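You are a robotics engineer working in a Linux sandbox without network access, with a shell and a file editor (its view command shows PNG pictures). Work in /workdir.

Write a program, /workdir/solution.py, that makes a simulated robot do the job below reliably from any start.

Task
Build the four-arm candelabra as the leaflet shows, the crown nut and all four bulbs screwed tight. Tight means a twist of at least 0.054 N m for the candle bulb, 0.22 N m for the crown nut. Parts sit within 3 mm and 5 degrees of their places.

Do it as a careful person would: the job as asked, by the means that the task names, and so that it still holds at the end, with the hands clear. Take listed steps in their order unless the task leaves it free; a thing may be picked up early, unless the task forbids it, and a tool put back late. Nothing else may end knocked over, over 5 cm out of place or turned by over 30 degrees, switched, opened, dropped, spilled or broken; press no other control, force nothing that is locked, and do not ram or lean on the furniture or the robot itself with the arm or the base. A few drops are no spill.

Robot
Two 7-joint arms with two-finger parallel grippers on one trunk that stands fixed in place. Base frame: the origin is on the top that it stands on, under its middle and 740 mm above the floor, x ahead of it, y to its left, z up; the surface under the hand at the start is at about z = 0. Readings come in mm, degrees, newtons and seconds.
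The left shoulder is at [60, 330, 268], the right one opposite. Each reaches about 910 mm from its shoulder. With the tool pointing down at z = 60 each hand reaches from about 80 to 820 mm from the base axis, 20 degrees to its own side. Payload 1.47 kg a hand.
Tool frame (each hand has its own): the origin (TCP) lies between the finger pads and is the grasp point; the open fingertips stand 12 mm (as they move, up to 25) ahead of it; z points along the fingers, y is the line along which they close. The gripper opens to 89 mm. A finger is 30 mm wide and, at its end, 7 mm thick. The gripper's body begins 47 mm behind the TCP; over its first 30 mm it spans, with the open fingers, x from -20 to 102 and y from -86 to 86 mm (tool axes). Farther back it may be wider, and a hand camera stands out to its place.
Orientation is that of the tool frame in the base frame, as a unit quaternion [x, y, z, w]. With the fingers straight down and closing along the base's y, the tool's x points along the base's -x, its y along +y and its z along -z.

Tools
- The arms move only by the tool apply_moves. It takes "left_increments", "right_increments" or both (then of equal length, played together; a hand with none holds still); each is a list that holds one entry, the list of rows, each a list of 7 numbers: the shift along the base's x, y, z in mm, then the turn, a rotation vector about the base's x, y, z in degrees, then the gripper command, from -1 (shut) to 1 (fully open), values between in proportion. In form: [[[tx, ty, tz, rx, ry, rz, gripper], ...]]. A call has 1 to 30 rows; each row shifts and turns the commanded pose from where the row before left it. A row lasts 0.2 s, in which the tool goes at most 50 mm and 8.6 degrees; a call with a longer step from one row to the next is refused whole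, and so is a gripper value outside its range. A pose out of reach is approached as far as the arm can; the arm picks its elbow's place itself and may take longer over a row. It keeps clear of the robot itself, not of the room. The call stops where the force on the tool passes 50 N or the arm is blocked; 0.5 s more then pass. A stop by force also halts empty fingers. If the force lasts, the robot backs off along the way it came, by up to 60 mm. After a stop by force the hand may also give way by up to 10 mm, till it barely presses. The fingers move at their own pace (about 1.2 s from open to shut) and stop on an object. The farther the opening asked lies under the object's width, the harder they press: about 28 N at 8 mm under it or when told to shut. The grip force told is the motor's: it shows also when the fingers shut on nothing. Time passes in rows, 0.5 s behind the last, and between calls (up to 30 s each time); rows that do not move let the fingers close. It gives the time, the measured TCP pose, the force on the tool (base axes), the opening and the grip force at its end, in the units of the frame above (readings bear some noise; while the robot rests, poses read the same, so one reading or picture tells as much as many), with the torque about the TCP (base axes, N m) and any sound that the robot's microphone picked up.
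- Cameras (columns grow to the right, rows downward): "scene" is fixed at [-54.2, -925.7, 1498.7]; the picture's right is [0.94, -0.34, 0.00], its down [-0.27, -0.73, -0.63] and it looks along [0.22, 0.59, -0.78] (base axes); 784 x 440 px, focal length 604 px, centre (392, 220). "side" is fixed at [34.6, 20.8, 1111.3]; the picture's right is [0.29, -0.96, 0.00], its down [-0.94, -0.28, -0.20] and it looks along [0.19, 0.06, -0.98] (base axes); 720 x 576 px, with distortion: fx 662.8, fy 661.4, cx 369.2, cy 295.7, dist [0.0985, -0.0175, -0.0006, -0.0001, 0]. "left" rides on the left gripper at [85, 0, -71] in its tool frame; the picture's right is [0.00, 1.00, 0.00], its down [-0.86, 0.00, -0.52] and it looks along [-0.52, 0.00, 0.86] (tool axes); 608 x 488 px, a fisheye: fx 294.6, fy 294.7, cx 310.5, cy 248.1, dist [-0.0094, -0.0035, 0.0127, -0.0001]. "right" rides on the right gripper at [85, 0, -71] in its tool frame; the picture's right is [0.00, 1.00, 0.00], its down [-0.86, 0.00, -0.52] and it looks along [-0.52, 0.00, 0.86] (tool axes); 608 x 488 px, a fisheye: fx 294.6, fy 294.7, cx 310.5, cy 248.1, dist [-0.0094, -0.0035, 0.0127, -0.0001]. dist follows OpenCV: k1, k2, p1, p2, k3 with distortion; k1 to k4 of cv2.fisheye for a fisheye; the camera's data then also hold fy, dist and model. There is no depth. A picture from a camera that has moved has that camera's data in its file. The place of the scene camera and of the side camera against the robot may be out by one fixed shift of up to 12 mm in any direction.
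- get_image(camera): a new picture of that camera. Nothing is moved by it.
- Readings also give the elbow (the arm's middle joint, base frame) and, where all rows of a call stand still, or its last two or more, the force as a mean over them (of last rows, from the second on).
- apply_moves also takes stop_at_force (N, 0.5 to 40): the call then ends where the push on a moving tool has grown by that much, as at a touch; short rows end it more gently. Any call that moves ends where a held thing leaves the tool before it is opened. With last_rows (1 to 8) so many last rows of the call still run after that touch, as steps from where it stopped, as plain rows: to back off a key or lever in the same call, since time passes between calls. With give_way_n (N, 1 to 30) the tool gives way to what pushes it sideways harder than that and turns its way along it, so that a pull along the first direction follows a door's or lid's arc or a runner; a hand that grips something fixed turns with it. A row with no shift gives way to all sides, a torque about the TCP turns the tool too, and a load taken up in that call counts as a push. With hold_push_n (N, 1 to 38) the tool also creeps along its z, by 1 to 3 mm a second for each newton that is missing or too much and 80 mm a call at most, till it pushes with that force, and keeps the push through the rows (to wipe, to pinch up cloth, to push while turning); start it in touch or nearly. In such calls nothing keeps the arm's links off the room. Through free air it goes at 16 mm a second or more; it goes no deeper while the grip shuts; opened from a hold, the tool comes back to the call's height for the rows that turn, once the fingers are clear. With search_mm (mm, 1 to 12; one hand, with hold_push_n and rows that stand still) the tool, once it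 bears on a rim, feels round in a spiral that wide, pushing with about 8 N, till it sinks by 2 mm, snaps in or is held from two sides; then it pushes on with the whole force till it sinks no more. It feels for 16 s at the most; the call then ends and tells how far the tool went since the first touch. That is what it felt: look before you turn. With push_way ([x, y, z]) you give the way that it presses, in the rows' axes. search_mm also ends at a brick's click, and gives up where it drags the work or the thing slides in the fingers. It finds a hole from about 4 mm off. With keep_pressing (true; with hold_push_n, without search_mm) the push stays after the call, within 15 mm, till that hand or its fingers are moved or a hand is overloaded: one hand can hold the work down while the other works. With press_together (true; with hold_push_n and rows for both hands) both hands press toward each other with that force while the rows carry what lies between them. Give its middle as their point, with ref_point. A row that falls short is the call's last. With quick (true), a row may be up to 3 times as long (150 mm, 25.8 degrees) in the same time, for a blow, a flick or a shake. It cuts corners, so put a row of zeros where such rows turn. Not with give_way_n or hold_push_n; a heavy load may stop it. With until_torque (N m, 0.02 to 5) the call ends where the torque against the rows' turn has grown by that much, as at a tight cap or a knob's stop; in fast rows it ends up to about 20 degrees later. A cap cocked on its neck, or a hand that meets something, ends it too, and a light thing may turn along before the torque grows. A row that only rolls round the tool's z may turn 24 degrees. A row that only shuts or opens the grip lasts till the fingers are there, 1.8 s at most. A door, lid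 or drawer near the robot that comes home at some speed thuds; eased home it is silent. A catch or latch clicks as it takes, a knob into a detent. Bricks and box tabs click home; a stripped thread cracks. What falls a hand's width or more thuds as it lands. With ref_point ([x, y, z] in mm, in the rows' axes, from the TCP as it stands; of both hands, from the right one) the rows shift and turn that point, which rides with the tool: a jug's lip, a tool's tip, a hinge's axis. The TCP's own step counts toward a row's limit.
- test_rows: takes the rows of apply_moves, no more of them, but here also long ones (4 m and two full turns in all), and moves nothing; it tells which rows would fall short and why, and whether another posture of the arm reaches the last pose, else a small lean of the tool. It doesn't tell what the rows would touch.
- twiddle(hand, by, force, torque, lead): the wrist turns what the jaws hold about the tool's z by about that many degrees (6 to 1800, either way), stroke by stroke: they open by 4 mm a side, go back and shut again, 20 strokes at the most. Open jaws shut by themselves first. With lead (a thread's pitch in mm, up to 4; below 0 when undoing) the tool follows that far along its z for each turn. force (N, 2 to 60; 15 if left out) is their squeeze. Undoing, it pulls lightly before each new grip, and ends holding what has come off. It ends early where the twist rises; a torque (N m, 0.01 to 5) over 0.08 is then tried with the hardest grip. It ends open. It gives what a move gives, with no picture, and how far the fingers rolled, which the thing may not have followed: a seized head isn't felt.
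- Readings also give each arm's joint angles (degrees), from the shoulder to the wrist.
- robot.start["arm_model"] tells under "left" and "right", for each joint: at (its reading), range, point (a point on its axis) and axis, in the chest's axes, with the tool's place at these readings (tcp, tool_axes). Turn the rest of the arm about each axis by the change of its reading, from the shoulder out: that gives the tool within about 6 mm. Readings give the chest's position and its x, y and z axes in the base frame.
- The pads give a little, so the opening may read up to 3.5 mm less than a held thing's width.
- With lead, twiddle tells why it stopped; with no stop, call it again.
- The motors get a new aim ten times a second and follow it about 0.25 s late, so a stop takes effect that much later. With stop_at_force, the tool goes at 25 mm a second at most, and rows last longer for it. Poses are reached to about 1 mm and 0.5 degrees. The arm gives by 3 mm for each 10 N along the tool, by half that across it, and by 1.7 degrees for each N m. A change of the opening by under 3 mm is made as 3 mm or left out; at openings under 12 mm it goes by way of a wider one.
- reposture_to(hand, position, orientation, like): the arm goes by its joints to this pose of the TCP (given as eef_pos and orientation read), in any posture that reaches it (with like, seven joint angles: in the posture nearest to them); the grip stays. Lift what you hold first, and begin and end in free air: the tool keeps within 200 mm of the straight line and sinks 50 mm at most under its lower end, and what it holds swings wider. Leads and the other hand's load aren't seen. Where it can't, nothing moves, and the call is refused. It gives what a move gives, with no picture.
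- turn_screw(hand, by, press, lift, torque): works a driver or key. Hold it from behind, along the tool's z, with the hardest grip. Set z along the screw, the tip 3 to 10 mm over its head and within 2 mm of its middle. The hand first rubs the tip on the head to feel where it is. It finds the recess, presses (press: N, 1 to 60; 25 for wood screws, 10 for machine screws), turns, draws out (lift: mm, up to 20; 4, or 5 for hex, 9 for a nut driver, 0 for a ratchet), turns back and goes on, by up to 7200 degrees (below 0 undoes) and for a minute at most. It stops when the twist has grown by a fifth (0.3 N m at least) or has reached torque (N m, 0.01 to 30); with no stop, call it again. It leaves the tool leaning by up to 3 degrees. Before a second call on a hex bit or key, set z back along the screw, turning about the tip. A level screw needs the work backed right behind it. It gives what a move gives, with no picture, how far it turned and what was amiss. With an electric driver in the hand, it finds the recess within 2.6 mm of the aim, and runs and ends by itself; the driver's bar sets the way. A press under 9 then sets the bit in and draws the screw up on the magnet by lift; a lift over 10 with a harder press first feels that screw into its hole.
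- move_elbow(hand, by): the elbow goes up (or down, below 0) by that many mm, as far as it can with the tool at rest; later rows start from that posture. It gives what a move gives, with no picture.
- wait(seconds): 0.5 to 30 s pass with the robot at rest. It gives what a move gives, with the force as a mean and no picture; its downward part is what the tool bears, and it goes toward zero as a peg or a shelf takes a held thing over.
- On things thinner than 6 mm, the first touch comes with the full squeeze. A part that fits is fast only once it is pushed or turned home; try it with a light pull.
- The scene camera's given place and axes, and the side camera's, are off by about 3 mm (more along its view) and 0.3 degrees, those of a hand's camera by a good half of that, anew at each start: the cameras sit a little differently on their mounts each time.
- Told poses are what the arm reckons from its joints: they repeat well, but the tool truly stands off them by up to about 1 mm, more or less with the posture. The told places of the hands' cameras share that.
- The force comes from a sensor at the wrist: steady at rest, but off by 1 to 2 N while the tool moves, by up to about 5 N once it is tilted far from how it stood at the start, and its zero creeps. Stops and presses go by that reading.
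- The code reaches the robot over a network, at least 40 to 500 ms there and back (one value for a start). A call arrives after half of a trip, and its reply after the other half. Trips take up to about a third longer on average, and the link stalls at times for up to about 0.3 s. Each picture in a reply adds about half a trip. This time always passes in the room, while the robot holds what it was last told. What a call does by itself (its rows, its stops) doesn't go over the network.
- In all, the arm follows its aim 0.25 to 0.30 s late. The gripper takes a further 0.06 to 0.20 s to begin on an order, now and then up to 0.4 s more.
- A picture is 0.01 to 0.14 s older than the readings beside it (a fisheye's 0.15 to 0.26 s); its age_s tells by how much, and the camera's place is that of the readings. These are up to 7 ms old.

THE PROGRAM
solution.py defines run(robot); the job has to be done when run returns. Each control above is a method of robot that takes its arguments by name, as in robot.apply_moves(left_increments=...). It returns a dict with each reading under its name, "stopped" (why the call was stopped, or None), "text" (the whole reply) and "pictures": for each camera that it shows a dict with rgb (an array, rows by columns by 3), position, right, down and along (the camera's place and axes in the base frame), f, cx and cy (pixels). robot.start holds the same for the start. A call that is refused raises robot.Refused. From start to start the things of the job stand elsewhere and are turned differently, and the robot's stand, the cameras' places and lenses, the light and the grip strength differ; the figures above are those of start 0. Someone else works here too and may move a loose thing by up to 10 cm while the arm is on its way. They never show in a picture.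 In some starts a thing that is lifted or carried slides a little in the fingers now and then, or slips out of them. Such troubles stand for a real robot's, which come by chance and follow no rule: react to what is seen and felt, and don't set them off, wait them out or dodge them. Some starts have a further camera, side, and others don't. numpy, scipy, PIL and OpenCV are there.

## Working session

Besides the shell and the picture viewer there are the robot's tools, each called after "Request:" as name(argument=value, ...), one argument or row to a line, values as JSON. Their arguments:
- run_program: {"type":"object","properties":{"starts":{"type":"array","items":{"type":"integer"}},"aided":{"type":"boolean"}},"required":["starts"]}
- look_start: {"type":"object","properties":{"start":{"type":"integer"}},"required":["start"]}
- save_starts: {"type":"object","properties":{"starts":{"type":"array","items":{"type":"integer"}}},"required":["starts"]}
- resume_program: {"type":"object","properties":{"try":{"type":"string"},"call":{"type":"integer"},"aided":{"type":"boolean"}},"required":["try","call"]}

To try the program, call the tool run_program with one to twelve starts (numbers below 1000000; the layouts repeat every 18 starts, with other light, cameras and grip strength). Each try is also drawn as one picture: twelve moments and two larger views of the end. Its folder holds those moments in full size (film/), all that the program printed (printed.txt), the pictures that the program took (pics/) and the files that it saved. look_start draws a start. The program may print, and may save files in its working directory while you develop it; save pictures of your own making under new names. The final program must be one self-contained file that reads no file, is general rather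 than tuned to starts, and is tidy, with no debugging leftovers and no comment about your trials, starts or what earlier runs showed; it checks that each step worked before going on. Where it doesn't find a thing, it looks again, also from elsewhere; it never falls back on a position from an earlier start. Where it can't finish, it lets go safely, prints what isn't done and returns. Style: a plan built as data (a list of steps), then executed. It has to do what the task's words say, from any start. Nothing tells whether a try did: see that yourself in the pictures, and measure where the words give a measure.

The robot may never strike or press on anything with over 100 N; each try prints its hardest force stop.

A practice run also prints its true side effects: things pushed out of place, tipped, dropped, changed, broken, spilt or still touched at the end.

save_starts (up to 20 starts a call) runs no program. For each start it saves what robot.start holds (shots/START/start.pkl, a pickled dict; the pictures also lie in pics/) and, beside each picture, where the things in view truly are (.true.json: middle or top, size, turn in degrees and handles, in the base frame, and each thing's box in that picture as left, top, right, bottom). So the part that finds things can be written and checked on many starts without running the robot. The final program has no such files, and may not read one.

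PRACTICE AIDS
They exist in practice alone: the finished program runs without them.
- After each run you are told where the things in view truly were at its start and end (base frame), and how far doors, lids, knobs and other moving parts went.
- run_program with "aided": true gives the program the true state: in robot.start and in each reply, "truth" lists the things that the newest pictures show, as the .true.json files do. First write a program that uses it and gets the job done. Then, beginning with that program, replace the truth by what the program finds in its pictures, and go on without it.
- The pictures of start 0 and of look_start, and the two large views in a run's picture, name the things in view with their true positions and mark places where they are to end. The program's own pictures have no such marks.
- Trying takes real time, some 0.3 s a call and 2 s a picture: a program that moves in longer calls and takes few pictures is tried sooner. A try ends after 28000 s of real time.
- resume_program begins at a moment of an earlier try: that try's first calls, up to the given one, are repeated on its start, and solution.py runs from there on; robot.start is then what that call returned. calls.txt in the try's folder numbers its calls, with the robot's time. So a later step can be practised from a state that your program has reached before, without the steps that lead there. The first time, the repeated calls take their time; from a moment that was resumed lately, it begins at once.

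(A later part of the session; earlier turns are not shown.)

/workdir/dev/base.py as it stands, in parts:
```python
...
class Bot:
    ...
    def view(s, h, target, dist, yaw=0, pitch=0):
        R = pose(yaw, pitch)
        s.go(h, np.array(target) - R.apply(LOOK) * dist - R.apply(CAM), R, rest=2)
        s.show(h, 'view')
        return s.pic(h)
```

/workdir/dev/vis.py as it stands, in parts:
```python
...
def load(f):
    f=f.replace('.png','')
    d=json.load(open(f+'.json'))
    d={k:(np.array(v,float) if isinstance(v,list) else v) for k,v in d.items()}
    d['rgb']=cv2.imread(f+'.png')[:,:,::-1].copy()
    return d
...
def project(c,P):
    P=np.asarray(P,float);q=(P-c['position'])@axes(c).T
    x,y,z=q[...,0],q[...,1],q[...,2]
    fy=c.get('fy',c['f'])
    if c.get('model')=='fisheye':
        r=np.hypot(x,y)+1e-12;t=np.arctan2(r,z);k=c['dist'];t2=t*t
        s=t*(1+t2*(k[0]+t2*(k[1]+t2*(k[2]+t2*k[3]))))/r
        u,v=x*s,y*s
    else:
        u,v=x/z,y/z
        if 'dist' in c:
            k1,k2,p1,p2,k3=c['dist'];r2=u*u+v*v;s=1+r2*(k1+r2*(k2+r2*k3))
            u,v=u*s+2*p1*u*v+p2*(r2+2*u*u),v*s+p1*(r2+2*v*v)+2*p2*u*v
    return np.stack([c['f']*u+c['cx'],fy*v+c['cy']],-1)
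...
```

```bash
cd /workdir && cat > dev/core.py <<'E'
import cv2
import numpy as np
from scipy.spatial.transform import Rotation

UP = np.array([0.0, 0.0, 1.0])
CAMERA_AT = np.array([85.0, 0.0, -70.4])
CAMERA_AXES = np.array([[0, -0.8559, -0.5171], [1, 0, 0], [0, -0.5171, 0.8559]])


def turn(vector):
    return Rotation.from_rotvec(vector, degrees=True).as_matrix()


def turn_of(matrix):
    return Rotation.from_matrix(matrix).as_rotvec(degrees=True)


def spin(angle):
    return turn([0, 0, angle])


def way(angle):
    angle = np.radians(angle)
    return np.stack([np.cos(angle), np.sin(angle), 0 * angle], -1)


def bearing(v):
    return np.degrees(np.arctan2(v[1], v[0]))


def unit(v):
    return v / (np.linalg.norm(v, axis=-1, keepdims=True) + 1e-12)


class View:
    def __init__(self, picture, mount):
        told = np.array([picture["right"], picture["down"], picture["along"]]).T
        self.R = Rotation.from_matrix(told @ CAMERA_AXES.T).as_matrix()
        self.p = np.array(picture["position"]) - self.R @ CAMERA_AT
        self.rgb = picture["rgb"]
        self.focal = np.array([picture["f"], picture.get("fy", picture["f"])])
        self.centre = np.array([picture["cx"], picture["cy"]])
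        self.dist = np.array(picture["dist"])
        self.mount = np.array(mount, float)

    @property
    def eye(self):
        return self.p + self.R @ (CAMERA_AT + self.mount[:3])

    @property
    def axes(self):
        return self.R @ turn(self.mount[3:]) @ CAMERA_AXES

    def stretch(self, angle):
        return np.polyval(np.r_[self.dist[::-1], 1], angle ** 2)

    def pixels(self, points):
        q = (points - self.eye) @ self.axes
        r = np.hypot(q[..., 0], q[..., 1]) + 1e-9
        angle = np.arctan2(r, q[..., 2])
        return q[..., :2] * (angle * self.stretch(angle) / r)[..., None] * self.focal + self.centre

    def rays(self, pixels):
        q = (np.asarray(pixels, float) - self.centre) / self.focal
        r = angle = np.linalg.norm(q, axis=-1) + 1e-9
        for _ in range(8):
            angle = r / self.stretch(angle)
        return np.concatenate([q * (np.sin(angle) / r)[..., None], np.cos(angle)[..., None]], -1) @ self.axes.T

    def on_level(self, pixels, z):
        d = self.rays(pixels)
        return self.eye + d * ((z - self.eye[2]) / np.minimum(d[..., 2], -1e-3))[..., None]

    def sample(self, image, pixels, outside=0):
        flat = pixels.reshape(-1, pixels.shape[-2], 2).astype(np.float32)
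        got = cv2.remap(image, flat, None, cv2.INTER_LINEAR, borderMode=cv2.BORDER_CONSTANT, borderValue=(outside,) * 4)
        return got.reshape(pixels.shape[:-1] + image.shape[2:])


DARK = np.array([-0.58, -0.58, -0.58])
BRIGHT = -DARK
ANY = np.zeros(3)


def edge(points, tangent, outward, tint):
    return np.concatenate(np.broadcast_arrays(points, tangent, outward, tint), -1).reshape(-1, 12)


def line(a, b, outward, tint, n=8):
    a, b = np.array(a, float), np.array(b, float)
    return edge(np.linspace(a, b, n), unit(b - a), np.array(outward, float), tint)


def ring(radius, z, tint, n=48, centre=(0, 0, 0)):
    angles = np.arange(n) * 360 / n
    return edge(radius * way(angles) + z * UP + centre, way(angles + 90), way(angles), tint)


def find_edges(view, at, normal, tint, reach):
    steps = np.arange(-reach - 1.5, reach + 1.51, 0.5)
    side = normal[:, ::-1] * [1, -1]
    grid = at[:, None] + normal[:, None] * steps[:, None]
    image = view.rgb.astype(np.float32)
    profile = sum(view.sample(image, grid + k * side[:, None]) for k in (-1, 0, 1)) / 3
    fall = profile[:, :-4] + profile[:, 1:-3] - profile[:, 3:-1] - profile[:, 4:]
    steps = steps[2:-2]
    signed = np.einsum("nsc,nc->ns", fall, tint)
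    score = np.where(tint.any(1)[:, None], signed, np.linalg.norm(fall, axis=2)) / 3
    peak = (score[:, 1:-1] >= score[:, :-2]) & (score[:, 1:-1] >= score[:, 2:])
    best = 1 + np.argmax(peak * score[:, 1:-1] * (1 - 0.4 * (steps[1:-1] / reach) ** 2), axis=1)
    n = np.arange(len(at))
    a, b, c = score[n, best - 1], score[n, best], score[n, best + 1]
    shift = steps[best] + 0.5 * np.clip(0.5 * (c - a) / np.maximum(2 * b - a - c, 1e-6), -0.5, 0.5)
    return shift, np.where(peak[n, best - 1], b, 0)


def measure(view, outline, reach):
    at = view.pixels(outline[:, :3])
    along = unit(view.pixels(outline[:, :3] + 0.1 * outline[:, 3:6]) - at)
    normal = along[:, ::-1] * [1, -1]
    normal *= np.sign(np.sum(normal * (view.pixels(outline[:, :3] + 0.1 * outline[:, 6:9]) - at), 1, keepdims=True) + 1e-12)
    shift, strength = find_edges(view, at, normal, outline[:, 9:], reach)
    return at + normal * shift[:, None], normal, strength
E
cat > dev/dv.py <<'E'
import sys;sys.path.insert(0,'/workdir/dev')
import pickle,json,glob,cv2,numpy as np
np.set_printoptions(suppress=True,precision=2,linewidth=170)
def loadpic(f):
    f=f.replace('.png','');d=json.load(open(f+'.json'));d['rgb']=cv2.imread(f+'.png')[:,:,::-1].copy();return d
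def tile(ims,cols):
    h=max(i.shape[0] for i in ims);w=max(i.shape[1] for i in ims);R=(len(ims)+cols-1)//cols
    M=np.zeros((R*h,cols*w,3),np.uint8)
    for k,i in enumerate(ims): M[k//cols*h:k//cols*h+i.shape[0],k%cols*w:k%cols*w+i.shape[1]]=i
    return M
def overlay(v,sets,size=400,pad=12,gamma=1,box=None):
    allp=np.vstack([s[0] for s in sets]) if box is None else np.array(box)
    lo,hi=allp.min(0)-pad,allp.max(0)+pad;c=(lo+hi)/2;s=size/max(hi-lo)
    M=np.array([[-s,0,size/2+s*c[0]],[0,-s,size/2+s*c[1]]])
    im=cv2.warpAffine((255*(v.rgb[:,:,::-1]/255.)**gamma).astype(np.uint8),M,(size,size),flags=cv2.INTER_CUBIC)
    for p,col in sets:
        for q in p@M[:,:2].T+M[:,2]: cv2.circle(im,tuple((q*8).round().astype(int).tolist()),10,col,-1,cv2.LINE_AA,3)
    return im
def rect(v,o,ex,ey,xr,yr,s=8,grid=10,gamma=1):
    X,Y=np.meshgrid(np.arange(xr[0],xr[1],1/s),np.arange(yr[1],yr[0],-1/s))
    uv=v.pixels(np.array(o,float)+X[...,None]*np.array(ex)+Y[...,None]*np.array(ey)).astype(np.float32)
    im=cv2.remap((255*(v.rgb[:,:,::-1]/255.)**gamma).astype(np.uint8),uv[...,0],uv[...,1],cv2.INTER_CUBIC)
    if grid:
        o2=im.copy()
        for x in range(int(np.ceil(xr[0]/grid))*grid,int(xr[1]),grid):
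            px=int(round((x-xr[0])*s));cv2.line(o2,(px,0),(px,im.shape[0]),(0,255,0),1);cv2.putText(im,str(x),(px+2,12),0,.4,(255,255,255),1)
        for y in range(int(np.ceil(yr[0]/grid))*grid,int(yr[1]),grid):
            py=int(round((yr[1]-y)*s));cv2.line(o2,(0,py),(im.shape[1],py),(0,255,0),1);cv2.putText(im,str(y),(2,py-2),0,.4,(255,255,255),1)
        im=cv2.addWeighted(im,.7,o2,.3,0)
    return im
def side(v,o,xr,yr,s=8,grid=10,gamma=1):
    d=np.array([o[0],o[1],0.])-v.eye;d[2]=0;d/=np.linalg.norm(d)
    return rect(v,[o[0],o[1],0],[d[1],-d[0],0],[0,0,1],xr,yr,s,grid,gamma)
E
cat > dev/t6.py <<'E'
from dv import *
from core import *
from scipy.optimize import least_squares
def fingers(g):
    xa,ya,tip,zc,xd,yi=g;o=[]
    for s in(1,-1):
        o+=[line([xa,s*ya,tip-14],[xa,s*ya,tip-2],[0,s,0],DARK,10),
            line([xa,s*(ya-4),tip],[xa,s*(ya-1.3),tip],[0,0,1],DARK,5),
            line([-10,s*yi,zc],[10,s*yi,zc],[0,0,1],DARK,12),
            line([xd,s*yi,zc-30],[xd,s*yi,zc-5],[0,-s,0],DARK,12)]
    return np.vstack(o)
V=[]
for s in range(18):
    d=pickle.load(open(f'shots/{s}/start.pkl','rb'))
    for h in('left','right'):
        v=View(d['pictures'][h],np.zeros(6));v.R=np.eye(3);v.p=np.zeros(3);V.append(v)
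g=np.array([15,51,10.5,8.5,-15,44.4]);SG=np.array([1.5,1.5,1.5,.25,.25,.25])
for it,reach in enumerate((10,10,6,3,2,2)):
    M=[measure(v,fingers(g),reach) for v in V]
    def r1(m,v,me,g):
        v.mount=m;at,n,st=me
        return np.r_[np.sum((v.pixels(fingers(g)[:,:3])-at)*n,1)*(st>8)/.25/3,m/SG]
    for k in range(3):
        for v,me in zip(V,M): v.mount=least_squares(r1,v.mount,args=(v,me,g),loss='soft_l1').x
    # joint step
    def rj(x):
        return np.concatenate([r1(x[6+6*i:12+6*i],v,me,x[:6]) for i,(v,me) in enumerate(zip(V,M))]+[(x[:6]-[15,51,10.5,8.5,-15,44.4])/[2,2,2,2,2,.05]])
    if it>1:
        x=np.r_[g,np.concatenate([v.mount for v in V])]
        from scipy.sparse import lil_matrix
        n=len(r1(V[0].mount,V[0],M[0],g));S=lil_matrix((n*len(V)+6,len(x)));S[:,:6]=1
        for i in range(len(V)):S[i*n:i*n+n,6+6*i:12+6*i]=1
        s=least_squares(rj,x,jac_sparsity=S,loss='soft_l1',max_nfev=15);g=s.x[:6]
        for i,v in enumerate(V): v.mount=s.x[6+6*i:12+6*i]
    print(g)
A=np.array([v.mount for v in V]);print(A[:8]);print(A.mean(0),A.std(0))
R=np.array([r1(v.mount,v,me,g)[:-6]*.75 for v,me in zip(V,M)]);print(np.median(R,0));print(R.std(1))
cv2.imwrite('v/a.png',tile([overlay(V[i],[(V[i].pixels(fingers(g)[:39,:3]),(0,255,0))],600,gamma=.6) for i in (0,1,9)],3))
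E
python3 dev/t6.py
```

```text
[ 15.   51.   10.5   8.5 -15.   44.4]
[ 15.   51.   10.5   8.5 -15.   44.4]
[ 16.39  51.19   9.26  10.54 -14.03  44.4 ]
[ 16.46  51.16   9.12  10.5  -14.06  44.4 ]
[ 16.5   51.12   9.08  10.5  -14.06  44.4 ]
[ 16.49  51.13   9.08  10.5  -14.06  44.4 ]
[[ 0.05  0.55  0.97 -0.13  0.06 -0.03]
 [-2.46  2.05  2.78  0.09  0.   -0.06]
 [ 0.9  -1.31 -4.02 -0.14 -0.04  0.07]
 [-0.78 -1.48 -0.58  0.04 -0.14  0.06]
 [ 1.01 -0.94 -0.45 -0.08 -0.01  0.1 ]
 [-0.51  0.09  1.52  0.04  0.06 -0.03]
 [-0.59 -0.74 -1.28  0.2  -0.01 -0.15]
 [ 2.37  0.9  -2.24 -0.09 -0.01 -0.  ]]
[-0.06  0.01  0.09 -0.07  0.    0.01] [1.42 1.03 1.89 0.11 0.05 0.09]
[-0.04 -0.04 -0.08 -0.05 -0.01 -0.02 -0.01 -0.02 -0.07 -0.05  0.01 -0.03 -0.   -0.   -0.02  0.01  0.01  0.    0.    0.02 -0.04 -0.02 -0.01 -0.03 -0.04  0.01 -0.04  0.02
  0.   -0.01  0.01 -0.02 -0.02 -0.03 -0.02 -0.03 -0.01 -0.04 -0.01  0.01  0.01 -0.02  0.04  0.03  0.04 -0.05 -0.03 -0.03  0.    0.02 -0.01 -0.03 -0.02  0.01  0.06  0.05
  0.04  0.04  0.02  0.02  0.02  0.03 -0.   -0.01 -0.03 -0.03 -0.06 -0.02 -0.03 -0.02 -0.01  0.01  0.02  0.02  0.05  0.02  0.    0.04]
[0.2  0.12 0.15 0.12 0.31 0.28 0.2  0.09 0.19 0.11 0.15 0.15 0.15 0.1  0.15 0.1  0.13 0.2  0.18 0.26 0.09 0.11 0.12 0.14 0.13 0.17 0.2  0.13 0.26 0.12 0.13 0.14 0.2
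 0.21 0.12 0.16]
```

View /workdir/v/a.png

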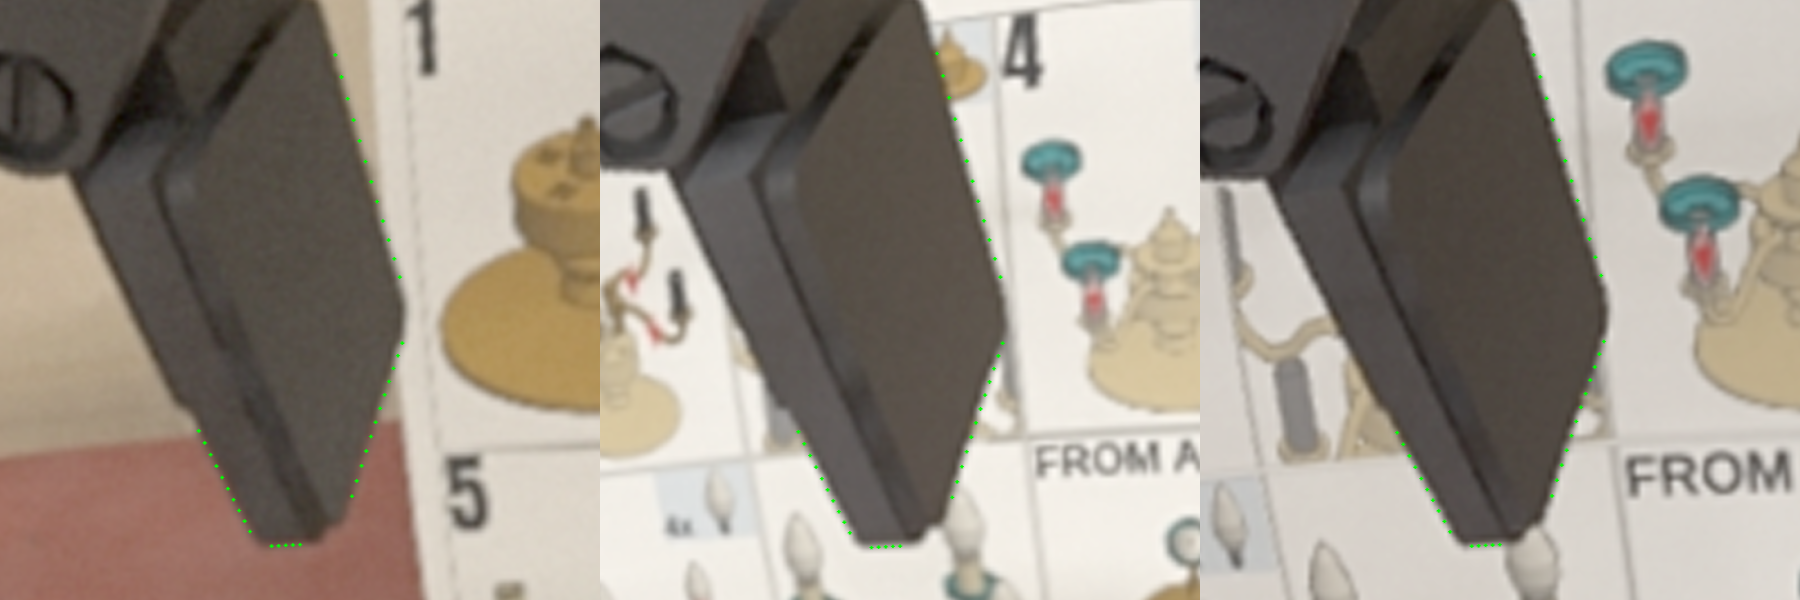

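```bash
cd /workdir && cat >> dev/core.py <<'E'


def placed(outline, R, p):
    return np.hstack([outline[:, :3] @ R.T + p, outline[:, 3:6] @ R.T, outline[:, 6:9] @ R.T, outline[:, 9:]])


def solve(residuals, x, prior, rounds=4, scale=0.4):
    for _ in range(rounds):
        r = residuals(x)
        J = np.stack([(residuals(x + d) - r) / 0.01 for d in 0.01 * np.eye(len(x))], 1)
        w = 1 / (1 + (r / scale) ** 2) / (3 * scale) ** 2
        mean, spread = prior
        H = J.T @ (J * w[:, None]) + np.diag(1 / spread ** 2)
        x = x - np.linalg.solve(H, J.T @ (w * r) + (x - mean) / spread ** 2)
    return x


def finger_outline(g=(16.5,51.13,9.08,10.5,-14.06,44.4)):
    xa,ya,tip,zc,xd,yi=g;o=[]
    for s in(1,-1):
        o+=[line([xa,s*ya,tip-13],[xa,s*ya,tip-2],[0,s,0],DARK,10),
            line([xa,s*(ya-4),tip],[xa,s*(ya-1.3),tip],[0,0,1],DARK,5),
            line([-10,s*yi,zc],[10,s*yi,zc],[0,0,1],DARK,12),
            line([xd,s*yi,zc-30],[xd,s*yi,zc-5],[0,-s,0],DARK,12)]
    return np.vstack(o)


def hub_outline(g=(21,5,34)):
    r,h,R=g
    sides = [line([r + h * u[0] - 3.3 * t[0], h * u[1] - 3.3 * t[1], 0], [r + h * u[0] + 3.3 * t[0], h * u[1] + 3.3 * t[1], 0], u, DARK, 4)
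             for u, t in zip(way(np.arange(4) * 90), way(np.arange(4) * 90 + 90))]
    return np.vstack([placed(np.vstack(sides), spin(90 * k), 0) for k in range(4)] + [ring(R, 0, ANY)])
E
cat > dev/t7.py <<'E'
from dv import *
from core import *
P=pickle.load(open('runs/005_start0/pics.pkl','rb'))
for h in('left','right'):
  for src in('cam','eef'):
    V=[]
    for hh,rd,c in P:
        if hh==h and rd[h+'_width']>80:
            v=View(c,np.zeros(6))
            if src=='eef': v.p=np.array(rd[h+'_eef_pos']);v.R=Rotation.from_quat(rd[h+'_orientation']).as_matrix()
            V.append(v)
    V=V[:5]+V[-1:] if len(sys.argv)>1 else V
    x=np.r_[np.zeros(6),327,80,84,-72,21,5,34];x0=x.copy();sp=np.r_[2,2,2,.3,.3,.3,5,5,5,5,1,1,1]
    def out(x,v):
        v.mount=x[:6]
        return np.vstack([placed(finger_outline(),v.R,v.p),placed(hub_outline(x[10:]),spin(x[9]),x[6:9])])
    for reach in(10,10,6,3,2,2):
        M=[measure(v,out(x,v),reach) for v in V]
        def res(x): return np.concatenate([np.sum((v.pixels(out(x,v)[:,:3])-at)*n,1)*(st>8) for v,(at,n,st) in zip(V,M)])
        x=solve(res,x,(x0,sp),3,.4 if reach<4 else reach/4)
    R=res(x).reshape(len(V),-1)
    print(h,src,x,'mad finger',np.median(abs(R[:,:78])).round(2),'socket',np.median(abs(R[:,78:142])).round(2),'rim',np.median(abs(R[:,142:])).round(2))
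    E=[]
    for v in V:
        y=x[6:10].copy()
        o=lambda y:placed(hub_outline(x[10:]),spin(y[3]),y[:3])
        for reach in(3,2):
            at,n,st=measure(v,o(y),reach)
            y=solve(lambda y:np.sum((v.pixels(o(y)[:,:3])-at)*n,1)*(st>8),y,(x[6:10],np.array([5,5,.01,5])))
        E.append(y-x[6:10])
    print(np.array(E).T[[0,1,3]])
E
python3 dev/t7.py; python3 dev/t7.py few | grep mad
```

```text
left cam [  0.22   0.49   1.2   -0.13  -0.09  -0.05 327.02  79.29  83.59 -72.22  21.05   4.91  33.78] mad finger 0.09 socket 0.17 rim 0.33
[[ 0.21  0.    0.19  0.4  -0.18 -0.04 -0.15 -0.24  0.14 -0.03  0.08  0.21 -0.04 -0.16  0.24  0.06  0.06 -0.04]
 [ 0.02 -0.04  0.18  0.1   0.32 -0.11 -0.03  0.17 -0.01 -0.02  0.48 -0.06 -0.2   0.07  0.33 -0.24 -0.15  0.05]
 [ 0.01  0.08  0.07 -0.01 -0.01  0.02 -0.04 -0.21  0.02 -0.01 -0.01  0.04  0.01 -0.09  0.03 -0.02  0.02  0.03]]
left eef [  0.22   0.23   1.2   -0.21  -0.09  -0.13 327.39  79.7   83.9  -72.22  21.04   4.91  33.74] mad finger 0.08 socket 0.21 rim 0.32
[[ 0.22 -0.15  0.01  0.09  0.08 -0.26 -0.23  0.15  0.12  0.09  0.34  0.11  0.   -0.22 -0.3   0.24  0.13 -0.11]
 [ 0.02 -0.12  0.03 -0.14  0.02 -0.07  0.19 -0.01 -0.43  0.21  0.58 -0.13  0.01  0.09 -0.03 -0.07 -0.18  0.24]
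 [ 0.1  -0.    0.14  0.03 -0.02  0.18 -0.   -0.21  0.12 -0.1  -0.09  0.01 -0.03 -0.01 -0.01 -0.01 -0.    0.06]]
right cam [ -2.15   2.59   3.12   0.27  -0.27   0.11 329.33  78.98  84.19 -72.57  21.     4.94  33.7 ] mad finger 0.08 socket 0.23 rim 0.39
[[ 0.43  0.1   0.25  0.11  0.41  1.03  1.18  1.26 -0.12 -0.17  0.22 -0.03 -0.16 -0.11 -0.57 -0.38 -0.07  0.13]
 [ 0.19  0.3   0.1   0.22  0.36  0.19  0.17  0.52  0.   -0.13 -0.34 -0.38 -0.13 -0.06 -0.22  0.15 -0.04 -0.36]
 [-0.05  0.03  0.17 -0.02  0.01  0.05  0.01  0.    0.17 -0.01  0.08  0.12  0.01  0.02  0.05 -0.05 -0.04  0.02]]
right eef [ -2.12   2.61   3.14   0.28  -0.29   0.11 327.98  79.55  84.32 -72.61  20.98   4.94  33.62] mad finger 0.08 socket 0.19 rim 0.36
[[ 0.14  0.17 -0.08  0.01  0.85  1.12  0.87  1.39  0.05 -0.08 -0.09 -0.02 -0.1  -0.06 -0.88 -0.38  0.17  0.11]
 [ 0.35  0.18  0.02  0.18  0.37  0.53  0.28  0.1  -0.24  0.03 -0.09 -0.2  -0.13 -0.06 -0.18 -0.01 -0.34 -0.5 ]
 [ 0.02  0.01  0.14 -0.05 -0.04  0.09 -0.09 -0.09  0.17 -0.02  0.05  0.1  -0.02 -0.01  0.13 -0.07 -0.    0.02]]
left cam [  0.13   0.57   1.1   -0.13  -0.03   0.01 326.7   79.39  83.91 -72.28  21.01   4.91  33.81] mad finger 0.09 socket 0.11 rim 0.34
left eef [  0.13   0.52   1.1   -0.11  -0.03  -0.04 327.12  79.48  84.07 -72.24  21.     4.93  33.76] mad finger 0.09 socket 0.14 rim 0.32
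right cam [ -2.22   2.06   2.99   0.08  -0.19  -0.05 329.22  79.51  84.37 -72.46  21.     4.96  33.8 ] mad finger 0.07 socket 0.15 rim 0.24
right eef [ -2.12   2.13   3.11   0.11  -0.28  -0.04 328.09  79.96  84.32 -72.53  21.01   4.96  33.76] mad finger 0.08 socket 0.17 rim 0.3
```

```bash
cd /workdir && cat > dev/t8.py <<'E'
from dv import *
from core import *
MR=[-2.2,2.3,3.05,.2,-.24,.03];ML=[.15,.52,1.15,-.13,-.05,0]
D='runs/004_start0/pics/'
L=lambda n:View(loadpic(D+n),MR if 'right' in n else ML)
def circ(V,x0,tint,fix=None):
    x0=np.array(x0,float);x=x0.copy();sp=np.array([5,5,5,3.])
    if fix is not None: sp[fix]=.001
    o=lambda x:ring(x[3],x[2],tint,centre=[x[0],x[1],0])
    for reach in(8,4,2,2):
        M=[measure(v,o(x),reach) for v in V]
        x=solve(lambda x:np.concatenate([np.sum((v.pixels(o(x)[:,:3])-at)*n,1)*(st>5) for v,(at,n,st) in zip(V,M)]),x,(x0,sp),3,.4 if reach<4 else reach/4)
    return x
V=[L('036_right'),L('038_right'),L('041_right'),L('033_right')]
nut=circ(V[:3],[266,-78,3,28],np.array([0,.7,-.7]));print('nut',nut)
sl=circ(V,[341,-88,38,13],BRIGHT);print('sleeve out',sl,'in',circ(V,[*sl[:3],10],DARK,2))
VL=[L(n) for n in('029_left','023_left','026_left','021_left','012_left')]
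cup=circ(VL,[315,217,14,23],np.array([-.7,.7,0]));print('cup',cup,circ(VL,[*cup[:2],2,10],np.array([.7,-.7,0])))
ims=[side(L('041_right'),nut,(-35,35),(-10,60),8),side(L('038_right'),nut,(-35,35),(-10,60),8),side(L('041_right'),[316,217],(-35,35),(-10,60),8),rect(L('029_left'),[*cup[:2],14],[0,-1,0],[1,0,0],(-35,35),(-35,35),8),rect(L('026_left'),[*cup[:2],14],[0,-1,0],[1,0,0],(-35,35),(-35,35),8),rect(L('036_right'),[*nut[:2],20],[0,-1,0],[1,0,0],(-35,35),(-35,35),8)]
cv2.imwrite('v/a.png',tile(ims,3))
E
python3 dev/t8.py
```

```text
nut [273.86 -80.31   2.51  29.35]
sleeve out [342.47 -88.22  38.11  12.67] in [342.46 -88.21  38.11   9.54]
cup [314.24 217.68  13.71  24.18] [314.28 217.7    2.9    9.22]
```

View /workdir/v/a.png

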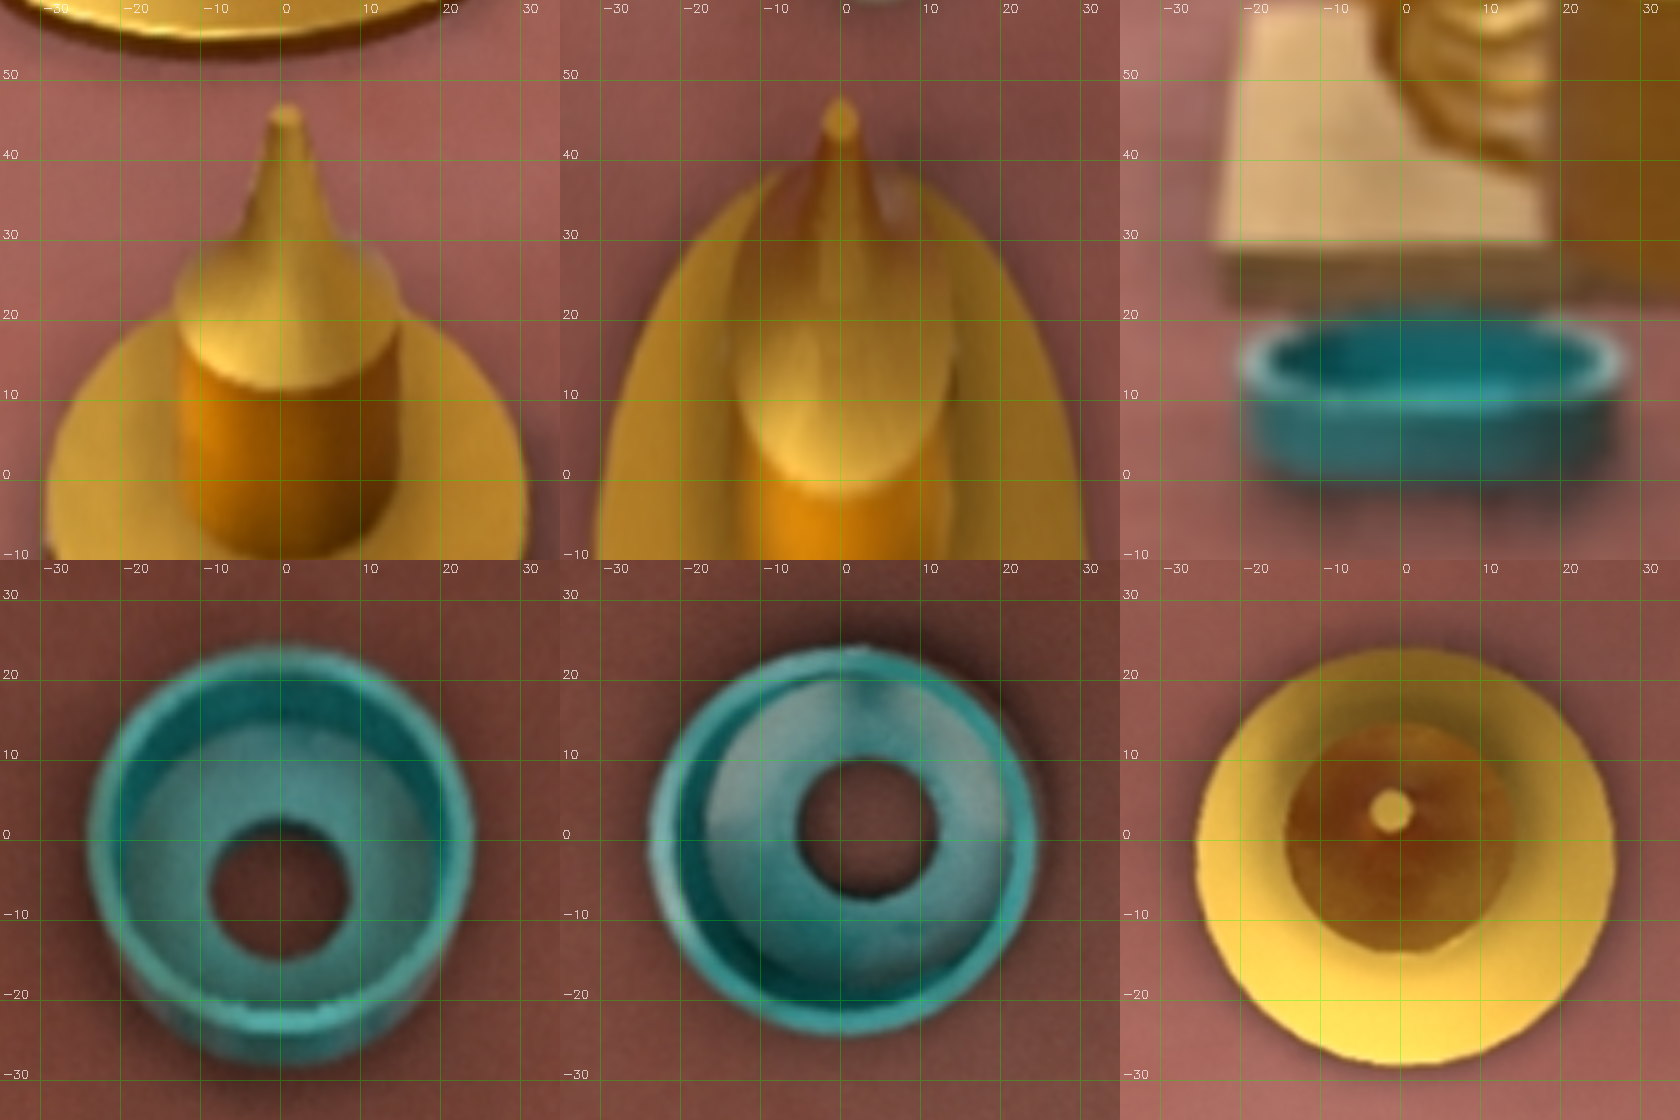

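```bash
cd /workdir && cat > dev/hand0.py <<'E'

import pickle
LOG = open('log.txt','w')
np.set_printoptions(suppress=True,precision=2,linewidth=170)
def say(*a): print(*a, file=LOG, flush=True)
PICS=[]
DOWN = np.diag([-1.0, 1.0, -1.0])
MOUNT={'right':[-2.2,2.3,3.05,.2,-.24,.03],'left':[.15,.52,1.15,-.13,-.05,0]}

class Hand:
    def __init__(self, robot, side):
        self.robot, self.side = robot, side
        self.state = robot.start if side+'_width' in robot.start else robot.wait(seconds=.5)
        self.opening = min(89,self.read('width'))
        self.sync()
        self.mount=MOUNT[side]
    def read(self, name): return np.array(self.state[f"{self.side}_{name}"], float)
    def sync(self):
        self.p = self.read('eef_pos'); self.R = Rotation.from_quat(self.read('orientation')).as_matrix()
    def yaw_at(self,R,p):
        shoulder=np.array([60,330 if self.side=='left' else -330,0])
        head=bearing(p-shoulder); y=bearing((R@DOWN)[:,1])-90
        return head+((y-head+35)%360-35 if self.side=='left' else (y-head-35)%360+35-360)
    def show(self,tag):
        l=self.state;h=self.side
        e=Rotation.from_matrix(Rotation.from_quat(self.read('orientation')).as_matrix()@DOWN).as_euler('ZYX',degrees=True)
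        extra={k:v for k,v in l.items() if not k.startswith(('left_','right_','chest')) and k not in('text','time','pictures','truth') and v is not None and 'joints allow' not in k and not k.startswith('stopped in')}
        say(tag,l['time'],'p',self.read('eef_pos'),'ypr',e.round(1),'F',self.read('wrist_force'),'M',self.read('moment'),'w',l[h+'_width'],l[h+'_grasp_force'],'j7',l[h+'_joint angles'][6],str(extra)[:330] if extra else '')
    def play(self, steps, **options):
        rows=[[float(v) for v in s]+[self.opening/44.5-1] for s in steps]
        self.state=self.robot.apply_moves(**{self.side+'_increments':[rows]},**options)
        for s in steps:
            self.p=self.p+s[:3]; self.R=turn(s[3:])@self.R
        if self.state['stopped'] or 'hold_push_n' in options or 'give_way_n' in options: self.sync()
        return not self.state['stopped']
    def go(self,p=None,yaw=None,lean=None,step=40,rest=0,astep=8,by=None,**options):
        p0,R0=self.p,self.R; y0=self.yaw_at(R0,p0); l0=turn_of(spin(-y0)@R0@DOWN)
        p=p0 if p is None else np.array(p,float)
        y1=self.yaw_at(spin(y0 if yaw is None else yaw)@DOWN,p); l1=l0 if lean is None else np.array([0,-lean,0.])
        if by is not None: y1=y0+by
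        n=int(max(1,np.ceil(np.linalg.norm(p-p0)/step),np.ceil((abs(y1-y0)+np.linalg.norm(l1-l0))/astep)))
        q,Q,steps=p0,R0,[]
        for t in np.arange(1,n+1)/n:
            d=np.round(p0+t*(p-p0)-q,1); w=np.round(turn_of(spin(y0+t*(y1-y0))@turn(l0+t*(l1-l0))@DOWN@Q.T),1)
            q,Q=q+d,turn(w)@Q; steps.append(np.r_[d,w])
        steps+=[np.zeros(6)]*rest
        for k in range(0,len(steps),30):
            if not self.play(steps[k:k+30],**options): return False
        return True
    def grip(self,w):
        self.opening=w; self.play([np.zeros(6)])
    def look(self):
        c=self.robot.get_image(camera=self.side)['pictures'][self.side]
        PICS.append((self.side,{k:v for k,v in self.state.items() if k not in('pictures','truth')},c,self.p.copy(),self.R.copy()))
        v=View(c,self.mount); v.p=self.p.copy(); v.R=self.R.copy()
        return v
    def call(self,name,**k):
        self.state=getattr(self.robot,name)(hand=self.side,**k); self.sync(); self.opening=min(89,float(self.read('width')))

def circ(V,x0,tint,sz=3):
    x0=np.array(x0,float);x=x0.copy();sp=np.array([5,5,sz,.3])
    o=lambda x:ring(x[3],x[2],tint,centre=[x[0],x[1],0])
    for reach in(8,4,2,2):
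        M=[measure(v,o(x),reach) for v in V]
        x=solve(lambda x:np.concatenate([np.sum((v.pixels(o(x)[:,:3])-at)*n,1)*(st>5) for v,(at,n,st) in zip(V,M)]),x,(x0,sp),3,.4 if reach<4 else reach/4)
    return x
E
cat dev/core.py dev/hand0.py > solution.py; cat >> solution.py <<'E'

def run(robot):
    L,R=Hand(robot,'left'),Hand(robot,'right')
    BR=np.array([0,.7,-.7])
    R.go([300,-80,260],-30,0)
    N=np.array([272.7,-79.8,0]); P=N+60*way(-30)+[0,0,80]
    def m(tag):
        v=R.look(); say(tag,'cmd',R.p,'eef-cmd',R.read('eef_pos')-R.p,'cam-cmd',View(PICS[-1][2],R.mount).p-R.p,'nut',circ([v],[*N[:2],2.5,29.35],BR,.001)[:2])
    for d in ([0,0,30],[30,0,0],[-30,0,0],[0,30,0],[0,-30,0],[0,0,-10]):
        R.go(P+d); R.go(P,rest=2); m('from %s'%d)
    for d in (.2,.4,.6,.8,.6,.4,0):
        R.go(P+[d,d,0],rest=2); m('ramp')
    R.go(N+[0,0,100]); R.grip(50); v=R.look()
    R.go(N+[0,0,31],step=10,rest=1); R.look(); R.grip(0); R.show('nut grip'); R.look()
    R.go(N+[0,0,220],rest=2); R.show('lift'); R.look()
    S=np.array([328.1,79.9,0])
    R.go(S+[0,0,220],-30,rest=2); R.look()
    R.go(S+[0,0,150],rest=2); R.look()
    R.go(S+[0,0,125],step=1,stop_at_force=3); R.show('touch'); R.look()
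    R.play([np.zeros(6)]*3,hold_push_n=5,search_mm=3); R.show('search'); R.look()
    for k in range(3):
        R.go(by=-90,astep=15,hold_push_n=4,until_torque=.15); R.show('turn')
    for k in range(4):
        R.call('twiddle',by=720,lead=1.25,torque=.3); R.show('twiddle'); say(R.state['text'].split('\n')[-3:])
        if 'twist' in R.state['text']: break
    R.grip(50); R.go(S+[0,0,230],rest=2); R.look()
    pickle.dump(PICS,open('pics.pkl','wb'))
E
```

```text
(no output)
```

Request:
resume_program(
  try="007_start0",
  call=185,
  aided=true,
)

```text
start 0: the program ran to its end; ended at 420 s after 60 calls; force stops 0; side effects: none; picture: runs/008_start0/film.png
truly, at the start (base frame, mm): candelabra stand middle [327.0, 80.0, 55.0], turned -72.0 degrees; candelabra arm middle [408.0, 494.0, 54.0], turned 169.0 degrees; enamel drip cup middle [209.0, 514.0, 7.0], turned -101.0 degrees; candle sleeve middle [470.0, 32.0, 19.0], turned -80.0 degrees; candelabra arm middle [396.0, 435.0, 54.0], turned 169.0 degrees; enamel drip cup middle [153.0, 408.0, 7.0], turned -115.0 degrees; candle sleeve middle [340.0, -88.0, 19.0], turned -114.0 degrees; candelabra arm middle [385.0, 377.0, 54.0], turned 169.0 degrees; enamel drip cup middle [140.0, 229.0, 7.0], turned -115.0 degrees; candle sleeve middle [331.0, -194.0, 19.0], turned -91.0 degrees; candelabra arm middle [373.0, 318.0, 54.0], turned 169.0 degrees; enamel drip cup middle [315.0, 218.0, 7.0], turned -85.0 degrees; candle sleeve middle [239.0, -206.0, 19.0], turned -80.0 degrees; candle bulb middle [448.0, -119.0, 51.0], turned 79.0 degrees; candle bulb middle [437.0, -178.0, 51.0], turned 79.0 degrees; candle bulb middle [426.0, -237.0, 51.0], turned 79.0 degrees
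truly, at the end (base frame, mm): candelabra stand middle [327.0, 97.0, 55.0], turned -67.0 degrees; candelabra arm middle [300.0, 161.0, 103.0], turned 113.0 degrees; enamel drip cup middle [209.0, 514.0, 7.0], turned -101.0 degrees; candle sleeve middle [470.0, 32.0, 19.0], turned -80.0 degrees; candelabra arm middle [391.0, 124.0, 103.0], turned 23.0 degrees; enamel drip cup middle [153.0, 408.0, 7.0], turned -115.0 degrees; candle sleeve middle [340.0, -88.0, 19.0], turned -114.0 degrees; candelabra arm middle [354.0, 33.0, 103.0], turned -67.0 degrees; enamel drip cup middle [140.0, 229.0, 7.0], turned -115.0 degrees; candle sleeve middle [331.0, -194.0, 19.0], turned -91.0 degrees; candelabra arm middle [264.0, 70.0, 103.0], turned -157.0 degrees; enamel drip cup middle [315.0, 218.0, 7.0], turned -85.0 degrees; candle sleeve middle [239.0, -206.0, 19.0], turned -80.0 degrees; candle bulb middle [448.0, -119.0, 51.0], turned 79.0 degrees; candle bulb middle [437.0, -178.0, 51.0], turned 79.0 degrees; candle bulb middle [426.0, -237.0, 51.0], turned 79.0 degrees
```

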